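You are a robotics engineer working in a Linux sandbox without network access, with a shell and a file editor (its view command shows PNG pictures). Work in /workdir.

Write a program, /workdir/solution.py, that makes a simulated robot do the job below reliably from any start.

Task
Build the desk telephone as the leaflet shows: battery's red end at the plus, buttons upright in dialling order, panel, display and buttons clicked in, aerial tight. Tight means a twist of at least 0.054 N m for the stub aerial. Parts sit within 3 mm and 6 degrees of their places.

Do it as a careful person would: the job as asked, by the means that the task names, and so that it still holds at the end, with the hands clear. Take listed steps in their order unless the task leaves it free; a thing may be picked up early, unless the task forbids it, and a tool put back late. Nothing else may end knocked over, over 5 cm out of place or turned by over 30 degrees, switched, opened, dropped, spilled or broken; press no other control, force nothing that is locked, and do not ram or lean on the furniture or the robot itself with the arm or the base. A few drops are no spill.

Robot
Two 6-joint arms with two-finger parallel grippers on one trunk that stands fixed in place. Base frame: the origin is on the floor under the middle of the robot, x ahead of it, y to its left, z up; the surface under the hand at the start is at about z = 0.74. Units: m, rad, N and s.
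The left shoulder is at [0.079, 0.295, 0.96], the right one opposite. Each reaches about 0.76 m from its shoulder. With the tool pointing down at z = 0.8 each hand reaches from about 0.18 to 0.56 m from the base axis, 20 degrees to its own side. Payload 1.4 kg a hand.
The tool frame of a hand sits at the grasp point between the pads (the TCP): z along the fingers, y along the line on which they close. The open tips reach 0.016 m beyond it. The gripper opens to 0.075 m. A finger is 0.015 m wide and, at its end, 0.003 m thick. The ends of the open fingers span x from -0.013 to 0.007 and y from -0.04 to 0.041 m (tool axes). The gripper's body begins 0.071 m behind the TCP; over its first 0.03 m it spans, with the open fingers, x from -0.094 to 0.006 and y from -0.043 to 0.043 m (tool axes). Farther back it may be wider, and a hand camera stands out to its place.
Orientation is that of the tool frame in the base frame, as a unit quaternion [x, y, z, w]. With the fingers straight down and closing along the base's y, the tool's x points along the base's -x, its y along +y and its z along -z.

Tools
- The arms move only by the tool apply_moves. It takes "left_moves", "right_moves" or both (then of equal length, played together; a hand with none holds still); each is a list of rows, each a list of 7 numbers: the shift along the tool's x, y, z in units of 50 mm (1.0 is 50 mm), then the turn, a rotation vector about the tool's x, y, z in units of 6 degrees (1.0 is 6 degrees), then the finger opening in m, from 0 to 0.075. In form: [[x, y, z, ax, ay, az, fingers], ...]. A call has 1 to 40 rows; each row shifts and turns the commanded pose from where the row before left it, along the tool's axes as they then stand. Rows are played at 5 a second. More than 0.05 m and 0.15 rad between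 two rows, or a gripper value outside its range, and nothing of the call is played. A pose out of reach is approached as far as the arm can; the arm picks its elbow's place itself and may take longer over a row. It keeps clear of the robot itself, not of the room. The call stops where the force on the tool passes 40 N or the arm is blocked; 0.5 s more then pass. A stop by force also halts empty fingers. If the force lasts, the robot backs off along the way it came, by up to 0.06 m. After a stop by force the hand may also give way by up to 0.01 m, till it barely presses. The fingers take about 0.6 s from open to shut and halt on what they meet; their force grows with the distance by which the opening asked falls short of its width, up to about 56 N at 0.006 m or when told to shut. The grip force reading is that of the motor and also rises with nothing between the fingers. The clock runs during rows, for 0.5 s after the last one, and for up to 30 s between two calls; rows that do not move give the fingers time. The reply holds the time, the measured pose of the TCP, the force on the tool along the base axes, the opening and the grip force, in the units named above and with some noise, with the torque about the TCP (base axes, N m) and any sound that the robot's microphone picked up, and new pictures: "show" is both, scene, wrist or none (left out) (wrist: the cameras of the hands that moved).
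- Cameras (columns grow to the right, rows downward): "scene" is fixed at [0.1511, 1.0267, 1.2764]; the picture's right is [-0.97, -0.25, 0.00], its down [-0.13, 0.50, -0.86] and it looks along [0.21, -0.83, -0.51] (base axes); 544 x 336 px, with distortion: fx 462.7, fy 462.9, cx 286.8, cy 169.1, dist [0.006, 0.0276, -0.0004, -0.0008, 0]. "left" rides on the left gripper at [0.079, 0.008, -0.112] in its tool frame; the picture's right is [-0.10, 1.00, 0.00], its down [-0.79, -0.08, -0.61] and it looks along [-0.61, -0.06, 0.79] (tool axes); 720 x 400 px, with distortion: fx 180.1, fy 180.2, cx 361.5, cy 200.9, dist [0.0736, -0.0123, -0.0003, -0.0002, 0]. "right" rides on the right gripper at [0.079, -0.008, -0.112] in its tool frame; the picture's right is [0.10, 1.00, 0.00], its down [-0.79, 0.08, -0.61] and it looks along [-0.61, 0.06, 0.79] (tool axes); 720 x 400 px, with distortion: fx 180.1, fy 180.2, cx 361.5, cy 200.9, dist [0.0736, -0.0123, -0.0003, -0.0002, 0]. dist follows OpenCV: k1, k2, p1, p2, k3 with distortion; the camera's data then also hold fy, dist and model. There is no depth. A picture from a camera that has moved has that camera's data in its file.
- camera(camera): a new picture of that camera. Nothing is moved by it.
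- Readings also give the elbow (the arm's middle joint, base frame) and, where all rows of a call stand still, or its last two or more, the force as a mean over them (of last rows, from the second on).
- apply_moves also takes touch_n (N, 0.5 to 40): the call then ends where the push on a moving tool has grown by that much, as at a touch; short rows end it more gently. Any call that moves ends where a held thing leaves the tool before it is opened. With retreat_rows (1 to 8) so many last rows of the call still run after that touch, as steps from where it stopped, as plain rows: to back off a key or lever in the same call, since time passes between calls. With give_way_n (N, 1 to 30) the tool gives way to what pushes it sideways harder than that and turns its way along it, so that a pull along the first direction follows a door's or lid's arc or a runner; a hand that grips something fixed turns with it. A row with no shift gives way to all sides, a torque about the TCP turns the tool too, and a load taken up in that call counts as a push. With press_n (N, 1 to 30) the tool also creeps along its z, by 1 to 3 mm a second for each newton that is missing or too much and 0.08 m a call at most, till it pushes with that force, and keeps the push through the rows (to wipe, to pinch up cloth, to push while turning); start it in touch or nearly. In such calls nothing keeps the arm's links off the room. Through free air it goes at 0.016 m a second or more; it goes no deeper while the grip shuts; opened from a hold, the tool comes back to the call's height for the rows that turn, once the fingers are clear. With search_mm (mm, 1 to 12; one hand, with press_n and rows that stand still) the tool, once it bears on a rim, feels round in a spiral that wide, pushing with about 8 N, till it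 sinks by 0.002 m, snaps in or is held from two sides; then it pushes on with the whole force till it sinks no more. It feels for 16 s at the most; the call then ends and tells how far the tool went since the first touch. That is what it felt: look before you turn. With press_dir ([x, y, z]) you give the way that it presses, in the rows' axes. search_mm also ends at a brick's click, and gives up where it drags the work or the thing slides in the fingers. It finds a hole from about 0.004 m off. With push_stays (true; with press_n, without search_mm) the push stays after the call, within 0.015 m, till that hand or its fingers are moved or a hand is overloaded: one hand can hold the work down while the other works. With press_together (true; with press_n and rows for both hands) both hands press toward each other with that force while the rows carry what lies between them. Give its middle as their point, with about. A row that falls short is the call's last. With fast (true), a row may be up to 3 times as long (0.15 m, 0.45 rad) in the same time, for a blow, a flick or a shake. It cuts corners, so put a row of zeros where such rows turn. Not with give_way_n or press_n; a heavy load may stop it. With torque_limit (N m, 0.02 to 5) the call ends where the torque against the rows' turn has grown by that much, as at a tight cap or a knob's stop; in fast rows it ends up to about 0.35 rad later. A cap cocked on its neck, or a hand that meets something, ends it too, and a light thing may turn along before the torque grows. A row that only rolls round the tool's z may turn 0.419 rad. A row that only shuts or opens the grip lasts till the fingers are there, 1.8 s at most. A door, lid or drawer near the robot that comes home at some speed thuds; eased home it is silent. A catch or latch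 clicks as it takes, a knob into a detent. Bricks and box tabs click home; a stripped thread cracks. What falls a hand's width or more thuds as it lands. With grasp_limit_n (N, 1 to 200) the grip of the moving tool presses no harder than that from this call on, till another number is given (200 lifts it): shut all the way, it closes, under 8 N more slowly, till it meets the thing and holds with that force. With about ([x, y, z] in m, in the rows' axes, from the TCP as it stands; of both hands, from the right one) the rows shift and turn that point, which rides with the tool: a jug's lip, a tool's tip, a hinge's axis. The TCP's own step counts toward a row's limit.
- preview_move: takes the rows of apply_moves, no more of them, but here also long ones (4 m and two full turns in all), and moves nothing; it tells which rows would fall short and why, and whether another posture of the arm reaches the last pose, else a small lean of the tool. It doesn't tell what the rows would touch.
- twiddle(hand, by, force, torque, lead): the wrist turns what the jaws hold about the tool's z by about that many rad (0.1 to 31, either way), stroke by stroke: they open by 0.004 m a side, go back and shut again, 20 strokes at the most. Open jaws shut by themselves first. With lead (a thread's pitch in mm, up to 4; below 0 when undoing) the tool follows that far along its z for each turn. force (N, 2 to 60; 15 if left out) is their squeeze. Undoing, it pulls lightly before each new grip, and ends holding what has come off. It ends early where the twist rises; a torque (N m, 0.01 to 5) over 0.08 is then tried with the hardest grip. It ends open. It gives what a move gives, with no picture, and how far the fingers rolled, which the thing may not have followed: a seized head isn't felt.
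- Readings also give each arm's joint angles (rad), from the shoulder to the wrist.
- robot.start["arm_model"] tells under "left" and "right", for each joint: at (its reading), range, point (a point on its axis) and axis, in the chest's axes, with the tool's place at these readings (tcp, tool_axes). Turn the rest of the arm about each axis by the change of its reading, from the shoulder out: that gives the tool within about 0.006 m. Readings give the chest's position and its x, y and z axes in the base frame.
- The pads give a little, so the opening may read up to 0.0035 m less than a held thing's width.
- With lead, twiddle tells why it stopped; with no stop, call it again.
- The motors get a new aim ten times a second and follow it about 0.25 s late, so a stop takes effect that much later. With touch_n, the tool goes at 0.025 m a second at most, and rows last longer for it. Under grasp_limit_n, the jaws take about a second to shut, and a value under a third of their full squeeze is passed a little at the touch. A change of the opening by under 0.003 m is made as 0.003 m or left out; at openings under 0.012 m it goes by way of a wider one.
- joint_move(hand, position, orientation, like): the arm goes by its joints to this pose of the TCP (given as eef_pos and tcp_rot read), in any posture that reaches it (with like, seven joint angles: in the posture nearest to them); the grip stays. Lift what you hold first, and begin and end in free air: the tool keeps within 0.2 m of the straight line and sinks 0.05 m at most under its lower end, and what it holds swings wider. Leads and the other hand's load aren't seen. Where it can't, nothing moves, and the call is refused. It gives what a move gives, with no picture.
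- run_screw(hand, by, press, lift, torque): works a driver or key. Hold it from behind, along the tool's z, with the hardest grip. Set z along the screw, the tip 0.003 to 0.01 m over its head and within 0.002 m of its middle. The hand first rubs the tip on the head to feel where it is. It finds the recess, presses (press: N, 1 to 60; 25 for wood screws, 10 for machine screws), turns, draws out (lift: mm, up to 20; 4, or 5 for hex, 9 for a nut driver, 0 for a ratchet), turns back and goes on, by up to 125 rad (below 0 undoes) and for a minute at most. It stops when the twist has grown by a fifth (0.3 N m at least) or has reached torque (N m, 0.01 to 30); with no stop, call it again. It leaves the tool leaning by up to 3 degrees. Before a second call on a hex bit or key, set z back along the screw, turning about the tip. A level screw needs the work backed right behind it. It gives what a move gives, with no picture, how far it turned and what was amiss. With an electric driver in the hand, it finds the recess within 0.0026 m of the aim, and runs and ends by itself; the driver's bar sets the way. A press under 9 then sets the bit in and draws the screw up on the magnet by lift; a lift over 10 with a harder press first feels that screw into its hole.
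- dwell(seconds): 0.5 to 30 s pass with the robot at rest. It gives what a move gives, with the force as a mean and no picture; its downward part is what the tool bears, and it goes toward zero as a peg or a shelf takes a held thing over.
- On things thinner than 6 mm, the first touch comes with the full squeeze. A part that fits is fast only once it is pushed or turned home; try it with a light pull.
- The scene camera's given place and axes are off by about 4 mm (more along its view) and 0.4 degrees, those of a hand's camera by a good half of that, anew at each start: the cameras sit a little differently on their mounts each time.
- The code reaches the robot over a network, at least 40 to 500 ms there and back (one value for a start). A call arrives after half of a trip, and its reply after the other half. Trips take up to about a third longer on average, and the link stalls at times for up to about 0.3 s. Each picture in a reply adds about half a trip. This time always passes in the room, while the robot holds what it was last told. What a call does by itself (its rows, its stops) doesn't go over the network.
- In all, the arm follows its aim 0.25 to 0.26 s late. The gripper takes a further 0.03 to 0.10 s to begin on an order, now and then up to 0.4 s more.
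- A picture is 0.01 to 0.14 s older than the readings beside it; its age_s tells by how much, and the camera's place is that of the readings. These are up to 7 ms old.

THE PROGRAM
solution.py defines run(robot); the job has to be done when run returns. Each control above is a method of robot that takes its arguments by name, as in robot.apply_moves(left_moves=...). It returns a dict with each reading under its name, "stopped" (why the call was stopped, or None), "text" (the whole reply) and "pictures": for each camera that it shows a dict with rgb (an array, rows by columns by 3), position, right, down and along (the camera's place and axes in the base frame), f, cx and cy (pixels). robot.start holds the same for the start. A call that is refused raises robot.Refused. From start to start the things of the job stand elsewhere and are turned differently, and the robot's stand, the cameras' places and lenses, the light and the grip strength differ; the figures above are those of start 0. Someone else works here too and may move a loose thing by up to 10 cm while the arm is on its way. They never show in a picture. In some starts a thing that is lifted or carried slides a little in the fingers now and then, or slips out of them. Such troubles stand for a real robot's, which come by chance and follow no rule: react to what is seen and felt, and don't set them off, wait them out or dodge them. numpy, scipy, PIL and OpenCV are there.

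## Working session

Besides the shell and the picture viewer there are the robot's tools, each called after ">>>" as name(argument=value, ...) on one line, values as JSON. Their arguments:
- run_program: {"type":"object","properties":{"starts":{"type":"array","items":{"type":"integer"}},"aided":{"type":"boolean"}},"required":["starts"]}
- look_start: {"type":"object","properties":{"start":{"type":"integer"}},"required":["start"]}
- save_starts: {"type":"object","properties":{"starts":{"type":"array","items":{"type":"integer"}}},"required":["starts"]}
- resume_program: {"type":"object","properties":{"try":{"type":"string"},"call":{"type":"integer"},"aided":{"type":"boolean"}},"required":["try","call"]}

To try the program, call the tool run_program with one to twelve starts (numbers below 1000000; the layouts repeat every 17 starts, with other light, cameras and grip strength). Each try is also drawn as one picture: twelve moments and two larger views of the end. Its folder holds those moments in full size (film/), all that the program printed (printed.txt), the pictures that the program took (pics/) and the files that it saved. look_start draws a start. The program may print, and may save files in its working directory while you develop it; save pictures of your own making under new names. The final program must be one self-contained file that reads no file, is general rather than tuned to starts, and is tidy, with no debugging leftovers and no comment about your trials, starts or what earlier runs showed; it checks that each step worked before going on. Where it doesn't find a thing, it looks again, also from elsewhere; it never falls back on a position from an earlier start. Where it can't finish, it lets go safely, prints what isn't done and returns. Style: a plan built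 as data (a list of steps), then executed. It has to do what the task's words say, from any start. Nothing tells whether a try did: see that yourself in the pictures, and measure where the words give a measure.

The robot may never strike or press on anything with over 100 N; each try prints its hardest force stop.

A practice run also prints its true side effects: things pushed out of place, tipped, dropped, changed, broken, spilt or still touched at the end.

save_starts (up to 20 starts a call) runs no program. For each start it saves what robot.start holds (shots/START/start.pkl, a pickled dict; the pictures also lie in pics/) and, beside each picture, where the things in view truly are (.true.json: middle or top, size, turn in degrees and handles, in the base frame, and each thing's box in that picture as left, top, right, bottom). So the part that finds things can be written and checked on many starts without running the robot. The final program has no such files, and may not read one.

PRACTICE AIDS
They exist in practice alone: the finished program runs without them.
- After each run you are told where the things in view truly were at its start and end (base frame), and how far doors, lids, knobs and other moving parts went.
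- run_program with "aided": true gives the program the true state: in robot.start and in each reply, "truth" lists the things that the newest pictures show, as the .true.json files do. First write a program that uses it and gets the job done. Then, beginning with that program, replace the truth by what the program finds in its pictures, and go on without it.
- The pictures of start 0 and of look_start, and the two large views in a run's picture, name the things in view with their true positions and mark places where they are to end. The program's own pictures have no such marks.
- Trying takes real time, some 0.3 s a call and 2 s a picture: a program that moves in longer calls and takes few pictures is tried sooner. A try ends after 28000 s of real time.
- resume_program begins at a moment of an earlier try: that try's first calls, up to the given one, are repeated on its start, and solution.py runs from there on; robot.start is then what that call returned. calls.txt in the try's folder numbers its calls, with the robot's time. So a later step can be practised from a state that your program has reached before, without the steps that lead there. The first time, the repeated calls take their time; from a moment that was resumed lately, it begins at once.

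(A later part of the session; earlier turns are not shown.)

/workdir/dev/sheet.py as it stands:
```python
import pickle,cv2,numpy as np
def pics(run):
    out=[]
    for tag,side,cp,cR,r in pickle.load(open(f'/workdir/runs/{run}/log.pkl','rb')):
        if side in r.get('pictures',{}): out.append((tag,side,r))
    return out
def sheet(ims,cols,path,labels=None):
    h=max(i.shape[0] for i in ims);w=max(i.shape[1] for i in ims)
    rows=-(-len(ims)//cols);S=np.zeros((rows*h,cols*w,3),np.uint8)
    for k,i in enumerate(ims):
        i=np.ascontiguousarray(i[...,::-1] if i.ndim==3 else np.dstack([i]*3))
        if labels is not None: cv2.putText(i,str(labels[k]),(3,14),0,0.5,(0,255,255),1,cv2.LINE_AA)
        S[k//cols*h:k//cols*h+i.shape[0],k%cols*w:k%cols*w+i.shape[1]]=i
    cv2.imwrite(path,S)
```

```bash
cd /workdir; ls; ls src dev runs; wc -l src/*.py dev/*.py
```

```text
dev
pics
runs
shots
solution.py
src
start0
tools_truth.py
dev:
ba.py
ba0.py
ex1.py
ex2.py
ex3.py
ex4.py
ex5.py
ex6.py
exlib.py
kin0.py
lib0.py
load.py
models.py
sheet.py
track.py
vis0.py
xarm.py

runs:
002_start1
003_start0
004_start0
004_start6
005_start0
006_start0
007_start12
007_start13
007_start3
007_start4
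008_start12
008_start3
009_start12
009_start3

src:
a_geo.py
b_shape.py
c_chain.py
d_view.py
e_hand.py
f_calib.py
   79 src/a_geo.py
  113 src/b_shape.py
   71 src/c_chain.py
  176 src/d_view.py
   40 src/e_hand.py
   81 src/f_calib.py
   57 dev/ba.py
   76 dev/ba0.py
   19 dev/ex1.py
   31 dev/ex2.py
   28 dev/ex3.py
   32 dev/ex4.py
   57 dev/ex5.py
   28 dev/ex6.py
   27 dev/exlib.py
   30 dev/kin0.py
   44 dev/lib0.py
    6 dev/load.py
   49 dev/models.py
   14 dev/sheet.py
   31 dev/track.py
   69 dev/vis0.py
   26 dev/xarm.py
 1184 total
```

```bash
cd /workdir; cat src/a_geo.py src/b_shape.py src/c_chain.py
```

```text
import functools
import itertools
import re

import cv2
import numpy as np
from scipy.linalg import block_diag
from scipy.spatial import ConvexHull
from scipy.spatial.transform import Rotation

MM = 0.001
DEG = np.pi / 180
UP = np.array([0.0, 0.0, 1.0])


# ---------------------------------------------------------------- poses (4 x 4 matrices)

def unit(v):
    return v / (np.linalg.norm(v, axis=-1, keepdims=True) + 1e-12)


def rotation(vector):
    return cv2.Rodrigues(np.asarray(vector, float))[0]


def rotvec(matrix):
    return Rotation.from_matrix(matrix[:3, :3]).as_rotvec()


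def pose(position=(0, 0, 0), turn=None):
    T = np.eye(4)
    T[:3, 3] = position
    if turn is not None:
        T[:3, :3] = turn
    return T


def shift(x=0.0, y=0.0, z=0.0):
    return pose((x, y, z))


def spin(axis, degrees):
    return pose(turn=rotation(np.eye(3)["xyz".index(axis)] * degrees * DEG))


def flat_pose(x, y, z, yaw):
    return shift(x, y, z) @ spin("z", yaw)


def inverse(T):
    return pose(-T[:3, :3].T @ T[:3, 3], T[:3, :3].T)


def apply(T, points):
    return np.asarray(points, float) @ T[:3, :3].T + T[:3, 3]


def nudge(T, d):
    """T shifted by d[:3] and turned by d[3:] about its own origin, both in the outer axes."""
    return pose(T[:3, 3] + d[:3], rotation(d[3:]) @ T[:3, :3])


def gap(A, B):
    """The nudge that takes B to A."""
    return np.r_[A[:3, 3] - B[:3, 3], rotvec(A[:3, :3] @ B[:3, :3].T)]


def yaw_of(T):
    return np.degrees(np.arctan2(T[1, 0], T[0, 0]))


def wrap(degrees, period=360.0):
    return (degrees + period / 2) % period - period / 2


def angle_between(a, b):
    return np.degrees(np.arccos(np.clip(np.dot(unit(a), unit(b)), -1, 1)))


# ---------------------------------------------------------------- shapes (built in mm, kept in m)

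SHARP, HOLLOW, ROUND, LINE = 0, 1, 2, 3


class Shape:
    """A thing as the edges that a camera sees on it and the convex solids that hide what is behind."""

    def __init__(self, spacing=3.0):
        self.spacing = spacing
        self.rows = []
        self.solids = []
        self.corners = []

    def edge(self, a, b, normal_a, normal_b, kind=SHARP, weight=1.0):
        a, b = np.array(a, float), np.array(b, float)
        length = np.linalg.norm(b - a)
        count = max(1, int(round(length / self.spacing)))
        margin = min(1.0, 0.25 * length) / length
        for f in margin + (1 - 2 * margin) * (np.arange(count) + 0.5) / count:
            self.rows.append(np.r_[(a + f * (b - a)) * MM, unit(b - a), unit(np.array(normal_a, float)),
                                   unit(np.array(normal_b, float)), kind, weight])

    def solid(self, points, edges=True, smooth=0.0, foot=1.0, weight=1.0):
        """A convex solid. Creases under `smooth` degrees show only in outline; `foot` weighs the lowest edges."""
        points = np.array(points, float)
        hull = ConvexHull(points)
        planes = np.unique(np.round(hull.equations, 5), axis=0)
        self.solids.append(planes * [1, 1, 1, MM])
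        self.corners.append(points[hull.vertices] * MM)
        if not edges:
            return
        lowest = points[:, 2].min() + 1e-6
        for i, (face, neighbours) in enumerate(zip(hull.simplices, hull.neighbors)):
            for k, j in enumerate(neighbours):
                crease = angle_between(hull.equations[i, :3], hull.equations[j, :3])
                a, b = points[np.delete(face, k)]
                share = weight * (foot if max(a[2], b[2]) < lowest else 1.0)
                if j > i and crease > 0.5 and share > 0:
                    self.edge(a, b, hull.equations[i, :3], hull.equations[j, :3],
                              ROUND if crease < smooth else SHARP, share)

    def box(self, x0, x1, y0, y1, z0, z1, **style):
        self.solid(list(itertools.product((x0, x1), (y0, y1), (z0, z1))), **style)

    def lathe(self, x, y, profile, sides=16, **style):
        self.solid([(*p, z) for r, z in profile for p in circle(x, y, r, sides)], smooth=400 / sides, **style)

    def rounded(self, x0, x1, y0, y1, z0, z1, r, **style):
        turns = np.radians([0, 30, 60, 90])
        ball = [(np.cos(a) * np.cos(b), np.sin(a) * np.cos(b), np.sin(b)) for a in turns for b in turns]
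        points = [(x + sx * r * u, y + sy * r * v, z + sz * r * w) for u, v, w in ball
                  for x, sx in ((x0 + r, -1), (x1 - r, 1)) for y, sy in ((y0 + r, -1), (y1 - r, 1))
                  for z, sz in ((z0 + r, -1), (z1 - r, 1))]
        self.solid(np.unique(np.round(points, 6), axis=0), smooth=60, **style)

    def loop(self, outline, z, before, after, kind=SHARP, weight=1.0):
        """Edges round an outline; the two faces' normals are given as (outward, upward)."""
        for a, b in zip(outline, np.roll(outline, -1, axis=0)):
            out = unit(np.array([b[1] - a[1], a[0] - b[0], 0.0]))
            self.edge((*a, z), (*b, z), before[0] * out + before[1] * UP, after[0] * out + after[1] * UP,
                      kind, weight)

    def mark(self, outline, z, weight=1.0):
        self.loop(outline, z, (0, 1), (0, 1), weight=weight)

    def pocket(self, x, y, width, length, top, chamfer, weight=1.0):
        self.loop(rectangle(x, y, width + 2 * chamfer, length + 2 * chamfer), top, (0, 1), (-1, 1), weight=weight)
        self.loop(rectangle(x, y, width, length), top - chamfer, (-1, 1), (-1, 1), weight=weight)

    def done(self):
        rows = np.array(self.rows).reshape(-1, 14)
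        self.points, self.tangents, self.normal_a, self.normal_b = (rows[:, i:i + 3] for i in (0, 3, 6, 9))
        self.kind, self.weight = rows[:, 12], rows[:, 13]
        self.hull = np.vstack(self.corners)
        self.low, self.high = self.hull.min(0), self.hull.max(0)
        self.middle, self.radius = (self.low + self.high) / 2, np.linalg.norm(self.high - self.low) / 2
        return self

    def facing(self, eye):
        """Which edge points face an eye that is given in the shape's own frame."""
        sight = unit(eye - self.points)
        a, b = (sight * self.normal_a).sum(1), (sight * self.normal_b).sum(1)
        return np.select([self.kind == SHARP, self.kind == ROUND],
                         [np.maximum(a, b) > 0.03, a * b < 0], np.minimum(a, b) > 0.03)

    def hides(self, eye, points, grow=-0.15 * MM):
        """Which of the points lie behind the shape for that eye."""
        hidden = np.zeros(len(points), bool)
        near = np.linalg.norm(np.cross(unit(points - eye), self.middle - eye), axis=1) < self.radius + grow
        for planes in self.solids if near.any() else ():
            at_eye = (planes[:, :3] @ eye + planes[:, 3] - grow)[:, None]
            at_point = planes[:, :3] @ points[near].T + planes[:, 3:] - grow
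            crossing = at_eye / (at_eye - at_point + 1e-15)
            enter = np.where(at_eye > 0, np.where(at_point < 0, crossing, 2.0), 0.0).max(0)
            leave = np.where((at_eye <= 0) & (at_point > 0), crossing, 1.0).min(0)
            hidden[near] |= enter < leave
        return hidden

    def distance(self, points):
        """Roughly how far each point (of an array of any layout) lies outside the shape."""
        return np.min([(points @ planes[:, :3].T + planes[:, 3]).max(-1) for planes in self.solids], axis=0)


def rectangle(x, y, width, length):
    return np.array([(-1, -1), (1, -1), (1, 1), (-1, 1)]) * [width / 2, length / 2] + [x, y]


def circle(x, y, radius, sides=16):
    turns = (np.arange(sides) + 0.5) * 2 * np.pi / sides
    return np.c_[x + radius * np.cos(turns), y + radius * np.sin(turns)]




# ---------------------------------------------------------------- the arm's kinematics

JOINTS = [0, 1, 3, 4, 5, 6]


def turns_about(axis, point, angles):
    """The poses that turn by each of the angles about a line."""
    K = np.cross(np.eye(3), axis)
    angles = np.asarray(angles)[..., None, None]
    T = np.zeros(angles.shape[:-2] + (4, 4))
    T[..., :3, :3] = np.eye(3) + np.sin(angles) * K + (1 - np.cos(angles)) * (K @ K)
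    T[..., :3, 3] = point - T[..., :3, :3] @ point
    T[..., 3, 3] = 1
    return T


class Chain:
    """A swivel, three parallel hinges and a wrist of two joints, laid out at the posture `home`."""

    home = np.array([0, 0, 0, 0, np.pi / 2, 0])

    def __init__(self, model, chest):
        self.low, self.high = np.array(model["range"])[JOINTS].T
        points = apply(chest, np.array(model["point"])[JOINTS])
        axes = unit(np.array(model["axis"])[JOINTS] @ chest[:3, :3].T)
        tool = chest @ pose(model["tcp"], Rotation.from_matrix(np.array(model["tool_axes"]).T).as_matrix())
        for j, change in enumerate(self.home - np.array(model["at"])[JOINTS]):
            T = turns_about(axes[j], points[j], change)
            points[j:], axes[j:], tool = apply(T, points[j:]), axes[j:] @ T[:3, :3].T, T @ tool
        self.points, self.axes, self.tool = points, axes, tool
        self.wrist = points[5] + axes[5] * (axes[5] @ (points[4] - points[5]))

    def links(self, q):
        """How each link has moved from home, for one posture or many."""
        frames = [np.eye(4)]
        for j in range(6):
            frames.append(frames[-1] @ turns_about(self.axes[j], self.points[j], q[..., j] - self.home[j]))
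        return frames

    def forward(self, q):
        return self.links(q)[-1] @ self.tool

    def solve(self, T):
        """Joint angles for tool poses, and how far (rad) they are from the nearest limit: below 0 out of reach."""
        def planar(v):
            return v[..., 0] + 1j * v[..., 2]

        moved = T @ inverse(self.tool)
        wrist = moved[..., :3, :3] @ self.wrist + moved[..., :3, 3] - self.points[0]
        azimuth = np.arctan2(wrist[..., 1], wrist[..., 0])
        turn = turns_about(UP, np.zeros(3), -azimuth)[..., :3, :3] @ moved[..., :3, :3]
        pointing = turn @ self.axes[5]
        side = np.cross(self.axes[4], self.axes[5])
        lean = np.angle(planar(self.axes[5]) / planar(pointing))
        shoulder, elbow, hinge = planar(self.points[1:4])
        upper, fore = elbow - shoulder, hinge - elbow
        span = (np.hypot(wrist[..., 0], wrist[..., 1]) + 1j * wrist[..., 2] + planar(self.points[0]) - shoulder
                - (planar(self.wrist) - hinge) * np.exp(-1j * lean))
        cosine = (abs(span) ** 2 - abs(upper) ** 2 - abs(fore) ** 2) / (2 * abs(upper) * abs(fore))
        bend = np.arccos(np.clip(cosine, -1, 1))
        q3 = np.angle(fore / upper) + bend
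        q2 = np.angle((upper + fore * np.exp(-1j * q3)) / span)
        across = np.einsum("...ji,...j->...i", turn, turns_about(self.axes[1], np.zeros(3), lean)[..., :3, :3]
                           @ self.axes[4])
        q = np.stack([azimuth * self.axes[0, 2], q2, q3, wrap(lean - q2 - q3, 2 * np.pi),
                      np.pi / 2 + np.arcsin(np.clip(pointing[..., 1] * side[1], -1, 1)),
                      np.arctan2(across @ side, across @ self.axes[4])], axis=-1)
        room = np.minimum(q - self.low, self.high - q).min(-1)
        return q, np.minimum(room, np.where(cosine < 1, 0.5 * bend - 0.15, -0.15 - (cosine - 1)))
```

```bash
cd /workdir; cat src/d_view.py src/e_hand.py src/f_calib.py
```

```text
# ---------------------------------------------------------------- pictures and fitting shapes to them

def spread(along, about):
    """A pose's covariance from its deviations in mm and degrees (one figure or three each)."""
    return np.diag(np.r_[np.ones(3) * along * MM, np.ones(3) * about * DEG] ** 2)


class Body:
    """A shape at a believed pose. Without a `doubt` (covariance) a fit leaves it where it is."""

    def __init__(self, shape, T, doubt=None):
        self.shape, self.T, self.doubt = shape, T, doubt


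class View:
    """A picture with its lens and its camera's believed pose."""

    def __init__(self, picture):
        self.rgb = picture["rgb"]
        self.focal = np.array([picture["f"], picture.get("fy", picture["f"])])
        self.centre = np.array([picture["cx"], picture["cy"]])
        self.lens = np.array(picture.get("dist", np.zeros(5)), float)
        axes = Rotation.from_matrix(np.array([picture["right"], picture["down"], picture["along"]]).T)
        self.read = self.T = pose(picture["position"], axes.as_matrix())
        self.doubt = None
        self.blocked = np.zeros(self.rgb.shape[:2], np.uint8)
        self.blockers = []

    def smooth(self):
        return cv2.GaussianBlur(self.rgb.astype(np.float32), (0, 0), 0.6)

    def blue(self):
        red, green, blue = cv2.split(cv2.GaussianBlur(self.smooth, (0, 0), 1.0))
        return cv2.morphologyEx(np.minimum(blue - red, 3 * (blue - green)) / (blue + red + 20), cv2.MORPH_CLOSE,
                                np.ones((5, 5)))

    def project(self, points):
        local = (points - self.T[:3, 3]) @ self.T[:3, :3]
        depth = np.maximum(local[..., 2], 1e-3)
        x, y = local[..., 0] / depth, local[..., 1] / depth
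        k1, k2, p1, p2, k3 = self.lens
        r2 = np.minimum(x * x + y * y, 6.0)
        scale = 1 + r2 * (k1 + r2 * (k2 + r2 * k3))
        u = x * scale + 2 * p1 * np.clip(x * y, -6, 6) + p2 * (r2 + 2 * np.minimum(x * x, 6))
        v = y * scale + 2 * p2 * np.clip(x * y, -6, 6) + p1 * (r2 + 2 * np.minimum(y * y, 6))
        return np.stack([u, v], -1) * self.focal + self.centre

    def rays(self, pixels):
        K = np.array([[self.focal[0], 0, self.centre[0]], [0, self.focal[1], self.centre[1]], [0, 0, 1]])
        flat = cv2.undistortPointsIter(np.array(pixels, float).reshape(-1, 1, 2), K, self.lens, None, None,
                                       (cv2.TERM_CRITERIA_COUNT, 20, 0))[:, 0]
        return unit(np.c_[flat, np.ones(len(flat))]) @ self.T[:3, :3].T

    def shows(self, points):
        """Which points lie in the picture and are not behind the gripper."""
        u, v = np.moveaxis(self.project(points), -1, 0)
        rows, columns = self.blocked.shape
        inside = (u > 4) & (v > 4) & (u < columns - 5) & (v < rows - 5)
        return inside & (self.blocked[(v * inside).astype(int), (u * inside).astype(int)] == 0)

    def hidden(self, points, but=()):
        hidden = np.zeros(len(points), bool)
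        for body in self.blockers:
            if not any(body is other for other in but):
                back = inverse(body.T)
                hidden |= body.shape.hides(apply(back, self.T[:3, 3]), apply(back, points), 0.3 * MM)
        return hidden

    def sample(self, points, image=None):
        pixels = self.project(points).astype(np.float32)
        return cv2.remap(self.smooth if image is None else image, pixels, None, cv2.INTER_CUBIC,
                         borderMode=cv2.BORDER_REPLICATE)

    def seen(self, body, but=()):
        """The indices of a body's edge points that should show."""
        shape = body.shape
        eye = apply(inverse(body.T), self.T[:3, 3])
        index = np.flatnonzero(shape.facing(eye))
        index = index[self.shows(apply(body.T, shape.points[index]))]
        index = index[~shape.hides(eye, shape.points[index])]
        return index[~self.hidden(apply(body.T, shape.points[index]), (body, *but))]

    def edges(self, body, index, width, image=None):
        """For edge points: the points, the pixels to the likeliest edge across them, its strength, pixels per m."""
        points = apply(body.T, body.shape.points[index])
        pixels = self.project(points)
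        rates = np.stack([self.project(points + 1e-5 * axis) - pixels for axis in np.eye(3)], -1) / 1e-5
        along = np.einsum("nij,nj->ni", rates, body.shape.tangents[index] @ body.T[:3, :3].T)
        density = np.minimum(1.0, np.linalg.norm(along, axis=1) * body.shape.spacing * MM / 2.5)
        along = unit(along)
        across = along[:, ::-1] * [-1, 1]
        offsets = np.arange(-np.ceil(2 * width) - 2.5, np.ceil(2 * width) + 2.6, 0.5)
        grid = pixels[:, None] + offsets[:, None] * across[:, None]
        profile = sum(cv2.remap(self.smooth if image is None else image, (grid + k * along[:, None]).astype(np.float32),
                                None, cv2.INTER_CUBIC, borderMode=cv2.BORDER_REPLICATE) for k in (-1, 0, 1)) / 3
        profile = profile.reshape(len(points), len(offsets), -1)
        step = np.linalg.norm(profile[:, 5:-3] - profile[:, 3:-5], axis=2)
        light = profile.mean(2)
        ridge = 2 * light[:, 4:-4] - light[:, :-8] - light[:, 8:]
        is_line = body.shape.kind[index, None] == LINE
        response = np.where(is_line, ridge, step)
        before, here, after = response[:, :-2], response[:, 1:-1], response[:, 2:]
        contrast = np.where(is_line, light[:, 5:-5] - np.maximum(light[:, 1:-9], light[:, 9:-1]), here)
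        contrast = np.maximum(contrast, 0) / (4 + 0.05 * np.abs(light[:, 5:-5]))
        strength = ((here > before) & (here >= after)) * contrast ** 2 / (1 + contrast ** 2)
        place = offsets[5:-5] + np.clip(0.25 * (before - after) / np.minimum(before - 2 * here + after, -1e-6), -.25, .25)
        best = np.arange(len(points)), (strength * (1 + 0.15 * np.log1p(contrast))
                                        * np.exp(-0.5 * (place / width) ** 2)).argmax(1)
        return points, place[best], strength[best], density * body.shape.weight[index], \
            np.einsum("ni,nij->nj", across, rates)


def adjust(views, bodies, widths, channel=None):
    """Moves the doubtful ones among views and bodies till the bodies' edges lie on the pictures' edges.

    Each of them gets `sure`, the covariance that is left. Returns, for each body, the share of its
    edges that the pictures bear out and how much edge there was to see.
    """
    free = [item for item in (*views, *bodies) if item.doubt is not None]
    slots = {id(item): slice(6 * k, 6 * k + 6) for k, item in enumerate(free)}
    believed = [item.T for item in free]
    prior = block_diag(*[np.linalg.inv(item.doubt) for item in free]) if free else np.zeros((0, 0))
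    information, visible = prior, {}
    for round_, width in enumerate(widths):
        rows, offsets, weights, shares, owners = [np.zeros((0, len(prior)))], [[]], [[]], [[]], [[]]
        for view, (k, body) in itertools.product(views, enumerate(bodies)):
            if round_ % 3 == 0:
                visible[id(view), k] = view.seen(body)
            if len(visible[id(view), k]):
                points, offset, strength, share, rate = view.edges(body, visible[id(view), k], width,
                                                                   channel and channel(view))
                row = np.zeros((len(points), len(prior)))
                for item, sign in ((view, -1), (body, 1)):
                    if item.doubt is not None:
                        row[:, slots[id(item)]] = sign * np.c_[rate, np.cross(points - item.T[:3, 3], rate)]
                for gathered, new in zip((rows, offsets, weights, shares, owners),
                                         (row, offset, strength * share, share, np.full(len(points), k))):
                    gathered.append(new)
        rows, offsets, weights, shares, owners = map(np.concatenate, (rows, offsets, weights, shares, owners))
        pull = prior @ np.concatenate([[]] + [gap(T, item.T) for T, item in zip(believed, free)])
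        step = np.zeros(len(prior))
        for tolerance in (1.0, 0.7, 0.5, 0.5):
            trust = weights / (1 + ((offsets - rows @ step) / (tolerance * width)) ** 2) ** 2 / (0.5 * width) ** 2
            information = prior + rows.T @ (rows * trust[:, None])
            step = np.linalg.solve(information, pull + rows.T @ (trust * offsets))
        for item in free:
            item.T = nudge(item.T, step[slots[id(item)]])
    covariance = np.linalg.inv(information)
    for item in free:
        item.sure = covariance[slots[id(item)], slots[id(item)]]
    borne = weights * np.exp(-0.5 * ((offsets - rows @ step) / 0.6) ** 2)
    amounts = np.bincount(owners.astype(int), shares, len(bodies))
    return np.bincount(owners.astype(int), borne, len(bodies)) / (amounts + 1e-6), amounts


def overlap(view, mat, changes):
    """The one among several nudges of the camera that lays the mat's outline best over the blue in the picture."""
    v, u = np.mgrid[3:view.rgb.shape[0]:7, 3:view.rgb.shape[1]:7].reshape(2, -1)
    v, u = v[view.blocked[v, u] == 0], u[view.blocked[v, u] == 0]
    blue = view.blue[v, u]
    vote = np.clip(blue / np.percentile(blue, 97) * 3 - 1.8, -0.6, 0.6)
    rays, scores = view.rays(np.c_[u, v]), []
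    for change in changes:
        turned = rays @ rotation(change[3:]).T
        eye = view.T[:3, 3] + change[:3] - mat.T[:3, 3]
        hits = eye[:2] + turned[:, :2] * (eye[2] / np.maximum(-turned[:, 2:], 1e-3))
        scores.append(vote[(np.abs(hits) < mat.shape.high[:2]).all(1)].sum())
    return changes[np.argmax(scores)]


def grid(*axes):
    return np.array(list(itertools.product(*axes)), float)


# ---------------------------------------------------------------- the gripper (tool axes)

OPEN = 0.075
TIP = 0.015


@functools.lru_cache(maxsize=None)
def gripper(opening_mm):
    shape = Shape(2.0)
    sections = [(15, -6.5, 3.0), (-1, -20, 5.5), (-30, -46, 13), (-58, -92, 22)]
    for side in (-1, 1):
        def at(x, thickness, z):
            return x, side * (opening_mm / 2 + thickness), z

        for pair in zip(sections, sections[1:]):
            shape.solid([at(x, t, z) for z, back, thickness in pair for x in (back, 6.5) for t in (0, thickness)],
                        edges=False)
        front, inward = (1, 0, 0), (0, -side, 0)
        shape.edge(at(6.4, 3.15, 13.5), at(6.4, 5.36, 0), front, front)
        shape.edge(at(6.4, 5.36, -1), at(6.4, 9.72, -19), front, front)
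        shape.edge(at(6.4, 0.15, 15), at(6.4, 3.15, 15), front, front, weight=3)
        shape.edge(at(5.4, 0.15, 15), at(-4.1, 0.15, 15), inward, inward)
        shape.edge(at(-8.6, 0.15, 12), at(-31, 0.87, -15), inward, inward)
    reach = max(44, opening_mm / 2 + 23)
    shape.box(-94, 7, -reach, reach, -72, -57, edges=False)
    shape.box(-94, 4, -46, 46, -95, -72, edges=False)
    shape.box(-76, -12, -32, 32, -150, -95, edges=False)
    return shape.done()


def gripper_mask(view, tool, opening):
    """Where the hand's camera sees its own gripper."""
    mask = np.zeros_like(view.blocked)
    for corners in gripper(round(opening / MM)).corners:
        between = (corners[:, None] + corners).reshape(-1, 3) / 2
        cv2.fillConvexPoly(mask, cv2.convexHull(view.project(apply(tool, between)).round().astype(np.int32)), 1)
    mask[:5] = 1
    return cv2.dilate(mask, np.ones((5, 5), np.uint8))


# ---------------------------------------------------------------- where an arm truly is

class Calibration:
    """Learns from located pictures how an arm's true pose departs from its readings.

    Every link may sit a little askew and every joint gives under the weight beyond it. What is left
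    over in the last picture is taken to hold for postures near that picture's.
    """

    noise = spread(0.6, 0.12)

    def __init__(self, chain):
        self.chain = chain
        self.pivots = np.vstack([chain.points, chain.tool[:3, 3]])
        links = [spread(15, 1.0)] + [spread(1.5, 0.25) for _ in range(5)] + [spread(4, 0.5)]
        for link, axis in zip(links, chain.axes):
            link[3:, 3:] += np.outer(axis, axis) * (2.5 * DEG) ** 2
        self.prior = block_diag(*links, np.diag(np.full(6, 0.02 ** 2)))
        self.values, self.covariance = np.zeros(len(self.prior)), self.prior
        self.sightings = []
        self.left_over = np.zeros(6), self.noise, chain.home

    def model(self, q):
        """The tool's poses for the postures q (n by 6), and their derivatives by the values."""
        chain = self.chain
        frames = np.array(chain.links(q)[1:])
        places = np.einsum("jnab,jb->jna", frames[..., :3, :3], chain.points) + frames[..., :3, 3]
        axes = np.einsum("jnab,jb->jna", frames[..., :3, :3], chain.axes)
        hand = frames[5, :, :3, :3] @ (chain.wrist + chain.tool[:3, 3]) / 2 + frames[5, :, :3, 3]
        loads = np.array([sum(np.einsum("na,na->n", np.cross(mass - places[j], -UP), axes[j])
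                              for mass in (places[2], places[3], hand)[np.clip(j - 1, 0, 2):]) for j in range(6)])
        F, stages = np.tile(np.eye(4), (len(q), 1, 1)), []
        for j, (pivot, error) in enumerate(zip(self.pivots, self.values[:42].reshape(7, 6))):
            stages.append((F[:, :3, :3], F[:, :3, :3] @ (pivot + error[:3]) + F[:, :3, 3]))
            F = F @ pose(pivot + error[:3], rotation(error[3:])) @ shift(*-pivot)
            if j < 6:
                F = F @ turns_about(chain.axes[j], pivot, q[:, j] - chain.home[j] + self.values[42 + j] * loads[j])
        T = F @ chain.tool
        J = np.zeros((len(q), 6, len(self.values)))
        for j, (turn, place) in enumerate(stages):
            J[:, :3, 6 * j:6 * j + 3] = J[:, 3:, 6 * j + 3:6 * j + 6] = turn
            J[:, :3, 6 * j + 3:6 * j + 6] = np.cross(turn, (T[:, :3, 3] - place)[:, :, None], axis=1)
            if j < 6:
                J[:, :, 42 + j] = J[:, :, 6 * j + 3:6 * j + 6] @ chain.axes[j] * loads[j][:, None]
        return T, J

    def truth(self, read):
        """The true pose of the tool for a pose that is read, and its covariance."""
        q = self.chain.solve(read)[0]
        T, J = (item[0] for item in self.model(q[None]))
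        rest, doubt, posture = self.left_over
        near = np.exp(-np.linalg.norm(q - posture) / 0.5)
        return nudge(T, near * rest), J @ self.covariance @ J.T + near ** 2 * doubt + (1.1 - near ** 2) * self.noise

    def reading(self, T):
        """The pose that is read when the tool truly is at T."""
        read = T
        for _ in range(4):
            read = read @ inverse(self.truth(read)[0]) @ T
        return read

    def learn(self, read, T, information):
        """Takes in that the tool was seen at T, as surely as the information matrix says."""
        weight = np.linalg.solve(np.eye(6) + information @ self.noise, information)
        self.sightings.append((self.chain.solve(read)[0], T, (weight + weight.T) / 2))
        postures, seen, weights = map(np.array, zip(*self.sightings))
        stiffness = np.linalg.inv(self.prior)
        for step in range(4):
            poses, J = self.model(postures)
            errors = np.c_[seen[:, :3, 3] - poses[:, :3, 3],
                           Rotation.from_matrix(seen[:, :3, :3] @ poses[:, :3, :3].transpose(0, 2, 1)).as_rotvec()]
            misfit = np.einsum("na,nab,nb->n", errors, weights, errors)
            trusted = J.transpose(0, 2, 1) @ (weights / (1 + (step > 0) * misfit / 25)[:, None, None])
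            if step < 3:
                self.covariance = np.linalg.inv(stiffness + (trusted @ J).sum(0))
                self.values += self.covariance @ (np.einsum("nka,na->k", trusted, errors) - stiffness @ self.values)
        gain = self.noise @ weights[-1]
        self.left_over = gain @ errors[-1], self.noise - gain @ self.noise, postures[-1]
        self.misfit = misfit
```

```bash
cd /workdir; cat dev/load.py dev/ba.py dev/models.py dev/track.py dev/xarm.py
```

```text
import glob,sys,pickle,time,os
sys.path.insert(0,'/workdir/dev'); sys.path.insert(0,'/workdir')
for _f in sorted(glob.glob('/workdir/src/*.py')): exec(compile(open(_f).read(),_f,'exec'))
from sheet import sheet,pics
np.set_printoptions(precision=3, suppress=True, linewidth=170)
def start(s): return pickle.load(open(f'/workdir/shots/{s}/start.pkl','rb'))
exec(open('/workdir/dev/load.py').read())
from scipy.spatial import cKDTree
class Obj(Body):
    "parametric body for bundle adjustment"
    def __init__(s,build,par,T,free='xya',fixed=(),share=None):
        s.build,s.par,s.T,s.free,s.fixed,s.share,s.doubt=build,dict(par),T,free,fixed,share,None; s.make()
    def make(s):
        if s.share is not None: s.shape,s.keys,s.D=s.share.shape,[],s.share.D; return
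        S=s.shape=s.build(**s.par); s.keys=[k for k in s.par if k not in s.fixed]; s.D=[]
        ft=lambda S:np.c_[S.points,np.abs(S.tangents)*1e-3,(S.normal_a+S.normal_b)*1e-3]
        for k in s.keys:
            p=dict(s.par);p[k]+=2e-3;S2=s.build(**p); d,j=cKDTree(ft(S2)).query(ft(S))
            s.D.append((S2.points[j]-S.points)/2e-3*(d<5e-5)[:,None])
        s.D=np.array(s.D).reshape(len(s.keys),len(S.points),3)
def ba(pairs,sig,cam=None,maxd=0.3):
    "pairs: list of (view,[objs]); cam: 6 sigmas (mm,deg) about view.T0 or None for fixed"
    objs=[]
    for v,os_ in pairs:
        for o in os_:
            for x in (o.share,o):
                if x is not None and not any(x is y for y in objs): objs.append(x)
    n=0
    for o in objs: o.k0=n; o.p0=n+len(o.keys); n=o.p0+len(o.free)
    H=np.zeros((n,n)); g=np.zeros(n); back=[]; tot=[]; U=np.repeat([MM,DEG],3)
    for v0,os_ in pairs:
        Js,Jc,rs,Ws=[],[],[],[]
        for o in os_:
            v=getattr(o,'view',v0); v.T=v0.T
            i=v.seen(o); i=i[np.linalg.norm(apply(o.T,o.shape.points[i])-v.T[:3,3],axis=1)<getattr(o,'maxd',maxd)]
            if not len(i): continue
            P,pos,st,sh,G=v.edges(o,i,sig); J=np.zeros((len(i),n)); m=o.share or o
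            J[:,m.k0:m.p0]=np.einsum('kni,ni->nk',o.D[:,i]@o.T[:3,:3].T,G); cr=np.cross(P-o.T[:3,3],G)
            for a,c in enumerate(o.free): J[:,o.p0+a]=G[:,'xyz'.index(c)]*MM if c in 'xyz' else cr[:,'rpa'.index(c)]*DEG
            Js.append(J); Jc.append(-np.c_[G,np.cross(P-v.T[:3,3],G)]*U); rs.append(-pos); Ws.append(st*sh/(1+(pos/(0.5*sig))**2)**2/.25)
        v=v0
        if not Js: back.append(None); continue
        J,C,r,W=map(np.concatenate,(Js,Jc,rs,Ws)); pr=np.ones(6)*1e9 if cam is None else 1/np.array(cam,float)**2
        A=np.linalg.inv(C.T@(C*W[:,None])+np.diag(pr)); Bm=C.T@(J*W[:,None]); c=C.T@(W*r)+(pr*gap(v.T,v.T0)/U if hasattr(v,'T0') and cam is not None else 0)
        H+=J.T@(J*W[:,None])-Bm.T@A@Bm; g+=J.T@(W*r)-Bm.T@A@c; back.append((A,Bm,c)); tot.append((np.sqrt((W*r*r).sum()/W.sum()),W.mean()/4)); v.H=C.T@(C*W[:,None])
    d=-np.linalg.solve(H+np.eye(n)*1,g); sd=np.sqrt(np.diag(np.linalg.inv(H+np.eye(n)*1e-3)))
    for (v,_),b in zip(pairs,back):
        if b: v.T=nudge(v.T,-b[0]@(b[2]+b[1]@d)*U)
    for o in objs:
        o.sd=dict(zip(o.keys,sd[o.k0:o.p0]))
        for k,x in zip(o.keys,d[o.k0:o.p0]): o.par[k]+=x
        e=np.zeros(6)
        for a,c in enumerate(o.free): e['xyzrpa'.index(c)]=d[o.p0+a]
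        o.T=nudge(o.T,e*U); o.make()
    return np.array(tot)
def show(o): print(' '.join('%s=%.2f(%.2f)'%(k,o.par[k],o.sd[k]) for k in o.keys),'| T',o.T[:3,3]*1e3,'%.2f'%yaw_of(o.T))
def draw(v,bodies,z=2,at=None,size=80,gamma=1):
    im=cv2.resize((255*(v.rgb/255.)**gamma).astype(np.uint8),None,fx=z,fy=z,interpolation=cv2.INTER_CUBIC)
    for b in bodies:
        for u in (v.project(apply(b.T,b.shape.points[v.seen(b)]))+0.5)*z-0.5: cv2.circle(im,(int(u[0]*16),int(u[1]*16)),12,(255,0,0),-1,cv2.LINE_AA,4)
    if at is not None:
        c=(v.project(np.array(at))+.5)*z; im=cv2.getRectSubPix(im,(int(size*z),int(size*z)),(float(round(c[0]))+.5,float(round(c[1]))+.5))
    return im[::-1,::-1]
def mat(w,l,iw,il):
    S=Shape(8.03); S.box(-w/2,w/2,-l/2,l/2,-6,0,edges=False)
    S.loop(rectangle(0,0,w,l),0,(0,1),(1,0),ROUND,.5); S.loop(rectangle(0,0,w,l),-6,(0,-1),(1,0),ROUND,.2)
    S.loop(rectangle(0,0,iw,il),0,(0,1),(0,1),LINE)
    return S.done()
MP=dict(w=350,l=860,iw=338,il=848)
def ring(S,x,y,w,l,t,z0,z1,**kw):
    S.box(x-w/2-t,x-w/2,y-l/2-t,y+l/2+t,z0,z1,**kw);S.box(x+w/2,x+w/2+t,y-l/2-t,y+l/2+t,z0,z1,**kw)
    S.box(x-w/2,x+w/2,y-l/2-t,y-l/2,z0,z1,**kw);S.box(x-w/2,x+w/2,y+l/2,y+l/2+t,z0,z1,**kw)
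def mkview(r,side):
    v=View(r['pictures'][side]); v.side=side; v.r=r
    if side!='scene':
        v.tool=pose(r[side+'_eef_pos'],Rotation.from_quat(r[side+'_tcp_rot']).as_matrix()); v.q=np.array(r[side+'_joint angles'])[JOINTS]
        v.blocked=cv2.dilate(gripper_mask(v,v.tool,r[side+'_width']),np.ones((7,7),np.uint8))
    return v
def truth(s):
    from tools_truth import load
    return {n:flat_pose(*t['centre'][:2],t['foot_top_z'][0],t['yaw']) for n,t in load(s).items()}
def base(H,cx0,cx1,cy,fz,kx,ky,kw,kl,kc,kd,bx,by,bw,bl,bz,biw,bil,sx,sy,sw,sz,sr,px0,px1,py0,py1,pr,pz,nx0,nx1,ny,nr,nz,ux):
    S=Shape(3.07)
    S.loop(rectangle(0,0,190,180),H,(0,1),(1,0)); S.loop(rectangle(0,0,190,180),0,(1,0),(1,0),weight=0.01)
    for x,y in rectangle(0,0,190,180): S.edge((x,y,0),(x,y,H),(np.sign(x),0,0),(0,np.sign(y),0))
    S.loop(rectangle((cx0+cx1)/2,0,cx1-cx0,2*cy),H,(0,1),(-1,0)); S.loop(rectangle((cx0+cx1)/2,0,cx1-cx0,2*cy),fz,(0,1),(-1,0),HOLLOW,.5)
    ring(S,(cx0+cx1)/2,0,cx1-cx0,2*cy,2.9,0,H,edges=False); S.box(-95,cx0,-30,30,0,H,edges=False);S.box(-95,cx0,-90,90,0,H-kd,edges=False)
    for s in(-1,1):
        S.pocket(kx,s*ky,kw,kl,H,kc); ring(S,kx,s*ky,kw,kl,3,0,H-kc,edges=False);ring(S,kx,s*ky,kw+2*kc,kl+2*kc,2,0,H,edges=False)
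        S.loop(rectangle(kx,s*ky,kw,kl),H-kd,(0,1),(-1,0),HOLLOW,.5)
    S.box(bx-bw/2,bx+bw/2,by-bl/2,by+bl/2,fz,fz+.1,edges=False); S.loop(rectangle(bx,by,bw,bl),bz,(0,1),(1,0)); S.loop(rectangle(bx,by,biw,bil),bz-1.2,(-1,1),(-1,1))
    S.loop(rectangle(sx,sy,sw,sw),sz,(0,1),(1,0)); S.loop(circle(sx,sy,sr,32),sz,(0,1),(-1,1))
    for x in(px0,px1):
        for y in (py0,py1): S.lathe(x,y,[(pr,fz),(pr,pz)],foot=0)
    for x in (nx0,nx1): S.lathe(x,ny,[(nr,fz),(nr,nz-2),(nr*.4,nz)],foot=0,sides=12)
    for s in(-1,1):
        for a,b in((1.1,5.1),(-5.1,-1.1)):
            S.edge((ux+a,by+s*1.1,fz+.2),(ux+b,by+s*1.1,fz+.2),UP,UP); S.edge((ux+s*1.1,by+a,fz+.2),(ux+s*1.1,by+b,fz+.2),UP,UP)
    return S.done()
BP=dict(H=24,cx0=-34,cx1=92,cy=87,fz=4,kx=-65.3,ky=59,kw=45,kl=45,kc=2,kd=7,bx=2,by=-42,bw=53,bl=38,bz=8,biw=47,bil=33,sx=58,sy=-42,sw=44,sz=8,sr=19,px0=-12,px1=72,py0=23,py1=65,pr=4,pz=7,nx0=-14,nx1=74,ny=44,nr=2,nz=14,ux=16)
def panel(H,z0,x0,dx,y0,dy,pw,pl,pc,pd,fx,fy,fw,fl,fz,fiw,fil,tx,ty,tr,tz,gx0,gx1):
    S=Shape(3.07); S.loop(rectangle(0,0,132,180),H,(0,1),(1,0)); S.loop(rectangle(0,0,132,180),z0,(1,0),(1,0),weight=.3); S.box(-66,66,-90,90,z0,H-pd,edges=False)
    for r in range(4):
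        for c in range(3+(r==0)):
            S.pocket(x0+c*dx,y0-r*dy,pw,pl,H,pc); S.loop(rectangle(x0+c*dx,y0-r*dy,pw,pl),H-pd,(0,1),(-1,0),HOLLOW,.5)
    for r in range(-1,4): S.box(-66,66,y0-(r+1)*dy+pl/2,y0-r*dy-pl/2,z0,H-pc,edges=False) if r<3 else S.box(-66,66,-90,y0-r*dy-pl/2,z0,H-pc,edges=False)
    for c in range(-1,4): S.box(max(-66,x0+c*dx+pw/2),min(66,x0+(c+1)*dx-pw/2),-90,90,z0,H-pc,edges=False)
    S.loop(rectangle(fx,fy,fw,fl),fz,(0,1),(1,0)); S.loop(rectangle(fx,fy,fw,fl),H,(0,1),(1,0),HOLLOW,.5); S.loop(rectangle(fx,fy,fiw,fil),fz-1.3,(-1,1),(-1,1)); S.loop(rectangle(fx,fy,fiw,fil),H,(0,1),(-1,0),HOLLOW,.5)
    ring(S,fx,fy,fiw,fil,(fw-fiw)/2-.1,H,fz-.8,edges=False)
    S.lathe(tx,ty,[(tr,H),(tr,tz-1),(tr-1,tz)],sides=12)
    return S.done()
PP=dict(H=15,z0=6,x0=-50,dx=32,y0=14,dy=27,pw=20.6,pl=14.6,pc=1.3,pd=7,fx=-13,fy=61,fw=87,fl=39,fz=22,fiw=80.6,fil=32.6,tx=50,ty=73,tr=3,tz=23,gx0=40,gx1=57)
exec(open('/workdir/dev/ba.py').read());exec(open('/workdir/dev/models.py').read())
def carry(T_from,T_to):
    "maps a nudge about T_from to the nudge about T_to"
    A=np.eye(6); A[:3,3:]=-np.cross(np.eye(3),T_to[:3,3]-T_from[:3,3]); return A
def track(s,P,MS,extra,verbose=True,matT=None):
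    S=start(s); tr=truth(s); M=Body(MS,matT if matT is not None else shift(*(tr['main circuit board'][:2,3]+[-.114,.204]),0.746)); out={}
    for side in ('left','right'):
        C=Chain(S['arm_model'][side],pose(S['chest position'])); K=Calibration(C)
        Vs=[mkview(S,side)]+[mkview(r,sd) for t,sd,r in P if sd==side]
        given=inverse(Vs[0].tool)@Vs[0].read
        G=Body(gripper(75),np.eye(4),spread(2.2,.25)); FV=[]
        for v in [v for v in Vs if v.r[side+'_width']>.074][:6]:
            f=View(v.r['pictures'][side]); f.T=given; FV.append(f)
        sc=adjust(FV,[G],(6,4,3,2,1.5,1)); mount=inverse(G.T)@given
        if verbose: print(side,'fingers',sc[0],gap(G.T,np.eye(4))/np.repeat([MM,DEG],3))
        for k,v in enumerate(Vs):
            read=v.read@inverse(given); T,cov=K.truth(read); v.T=T0=T@mount; A=carry(T,v.T); v.doubt=A@cov@A.T
            v.blocked=gripper_mask(v,T,v.r[side+'_width']); v.blockers=extra
            if k==0: a=np.arange(-8,8.1,2)*DEG; v.T=nudge(v.T,overlap(v,M,grid([0],[0],[0],a,a,a))); T0=v.T
            px=np.sqrt(np.trace(v.doubt[3:,3:])+np.trace(v.doubt[:3,:3])/.25**2)*180
            if px>3:
                adjust([v],[M],[w for w in (10,6,4,3,2) if w<max(px,2.5)],lambda v:v.blue*300)
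            T1=v.T; things=[M]+[e for e in extra if k>3]
            for e in extra: e.doubt=spread([1,1,.01],[.01,.01,.5])
            sc=adjust([v],things,(2,1.5,1,1)); H=np.linalg.inv(v.sure)-np.linalg.inv(v.doubt)
            d=np.linalg.solve(H+np.linalg.inv(spread(100,20)),np.linalg.solve(v.doubt,gap(v.T,T1)))
            K.learn(read,nudge(v.T,d)@inverse(mount),A.T@H@A); v.read_tool=read; v.pred=T0
            if verbose>1: print(k,'%.1f'%px,sc[0].round(2),(gap(v.T,T0)/np.repeat([MM,DEG],3)).round(2),'%.1f'%K.misfit[-1])
        if verbose: print(K.misfit.round(0)); print(K.values[42:]*1e3)
        out[side]=(K,Vs,mount)
    return M,out
import pickle, os, time
LOG=[]
def ori(yaw,pitch,roll=0): return spin('z',yaw)@spin('y',-pitch)@spin('x',roll)@pose(turn=np.diag([-1.,1,-1]))
class XArm:
    def __init__(s,robot,side):
        s.robot,s.side=robot,side; s.C=Chain(robot.start['arm_model'][side],pose(robot.start['chest position'])); s.take(robot.start); s.aim=s.read.copy(); s.grip=0.075
        p=robot.start['pictures'][side]; s.M=inverse(s.read)@pose(p['position'],np.array([p['right'],p['down'],p['along']]).T)
    def take(s,r): s.read=pose(r[s.side+'_eef_pos'],Rotation.from_quat(r[s.side+'_tcp_rot']).as_matrix())
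    def path(s,Ts,hold=0,tag='',**kw):
        rows=[]
        for T in Ts:
            d=gap(T,s.aim); n=int(max(1,np.ceil(np.linalg.norm(d[:3])/.047),np.ceil(np.linalg.norm(d[3:])/.14)))
            for i in range(n):
                N=nudge(s.aim,d/n); E=inverse(s.aim)@N; rows.append([float(v) for v in (*(E[:3,3]/.05),*(rotvec(E)/(6*DEG)),s.grip)]); s.aim=N
        rows+=[[0]*6+[s.grip]]*hold
        while rows:
            part,rows=rows[:40],rows[40:]
            r=s.robot.apply_moves(**{s.side+'_moves':part},**(kw if not rows else {}))
        s.take(r); LOG.append((tag,s.side,s.aim[:3,3].copy(),s.aim[:3,:3].copy(),r))
        if r['stopped'] or 'reach' in r['text']: pickle.dump(LOG,open('log.pkl','wb')); raise SystemError('stop %s %s'%(tag,r['stopped']))
        return r
    def travel(s,T,**kw):
        q0,q1=s.C.solve(s.aim)[0],s.C.solve(T)[0]; P=s.C.forward(np.linspace(q0,q1,30))
        L=sum(max(np.linalg.norm(gap(a,b)[:3])/.045,np.linalg.norm(gap(a,b)[3:])/.135) for a,b in zip(P[1:],P[:-1]))
        P=s.C.forward(np.linspace(q0,q1,int(L)+2))[1:]; P[-1]=T
        return s.path(P,**kw)
```

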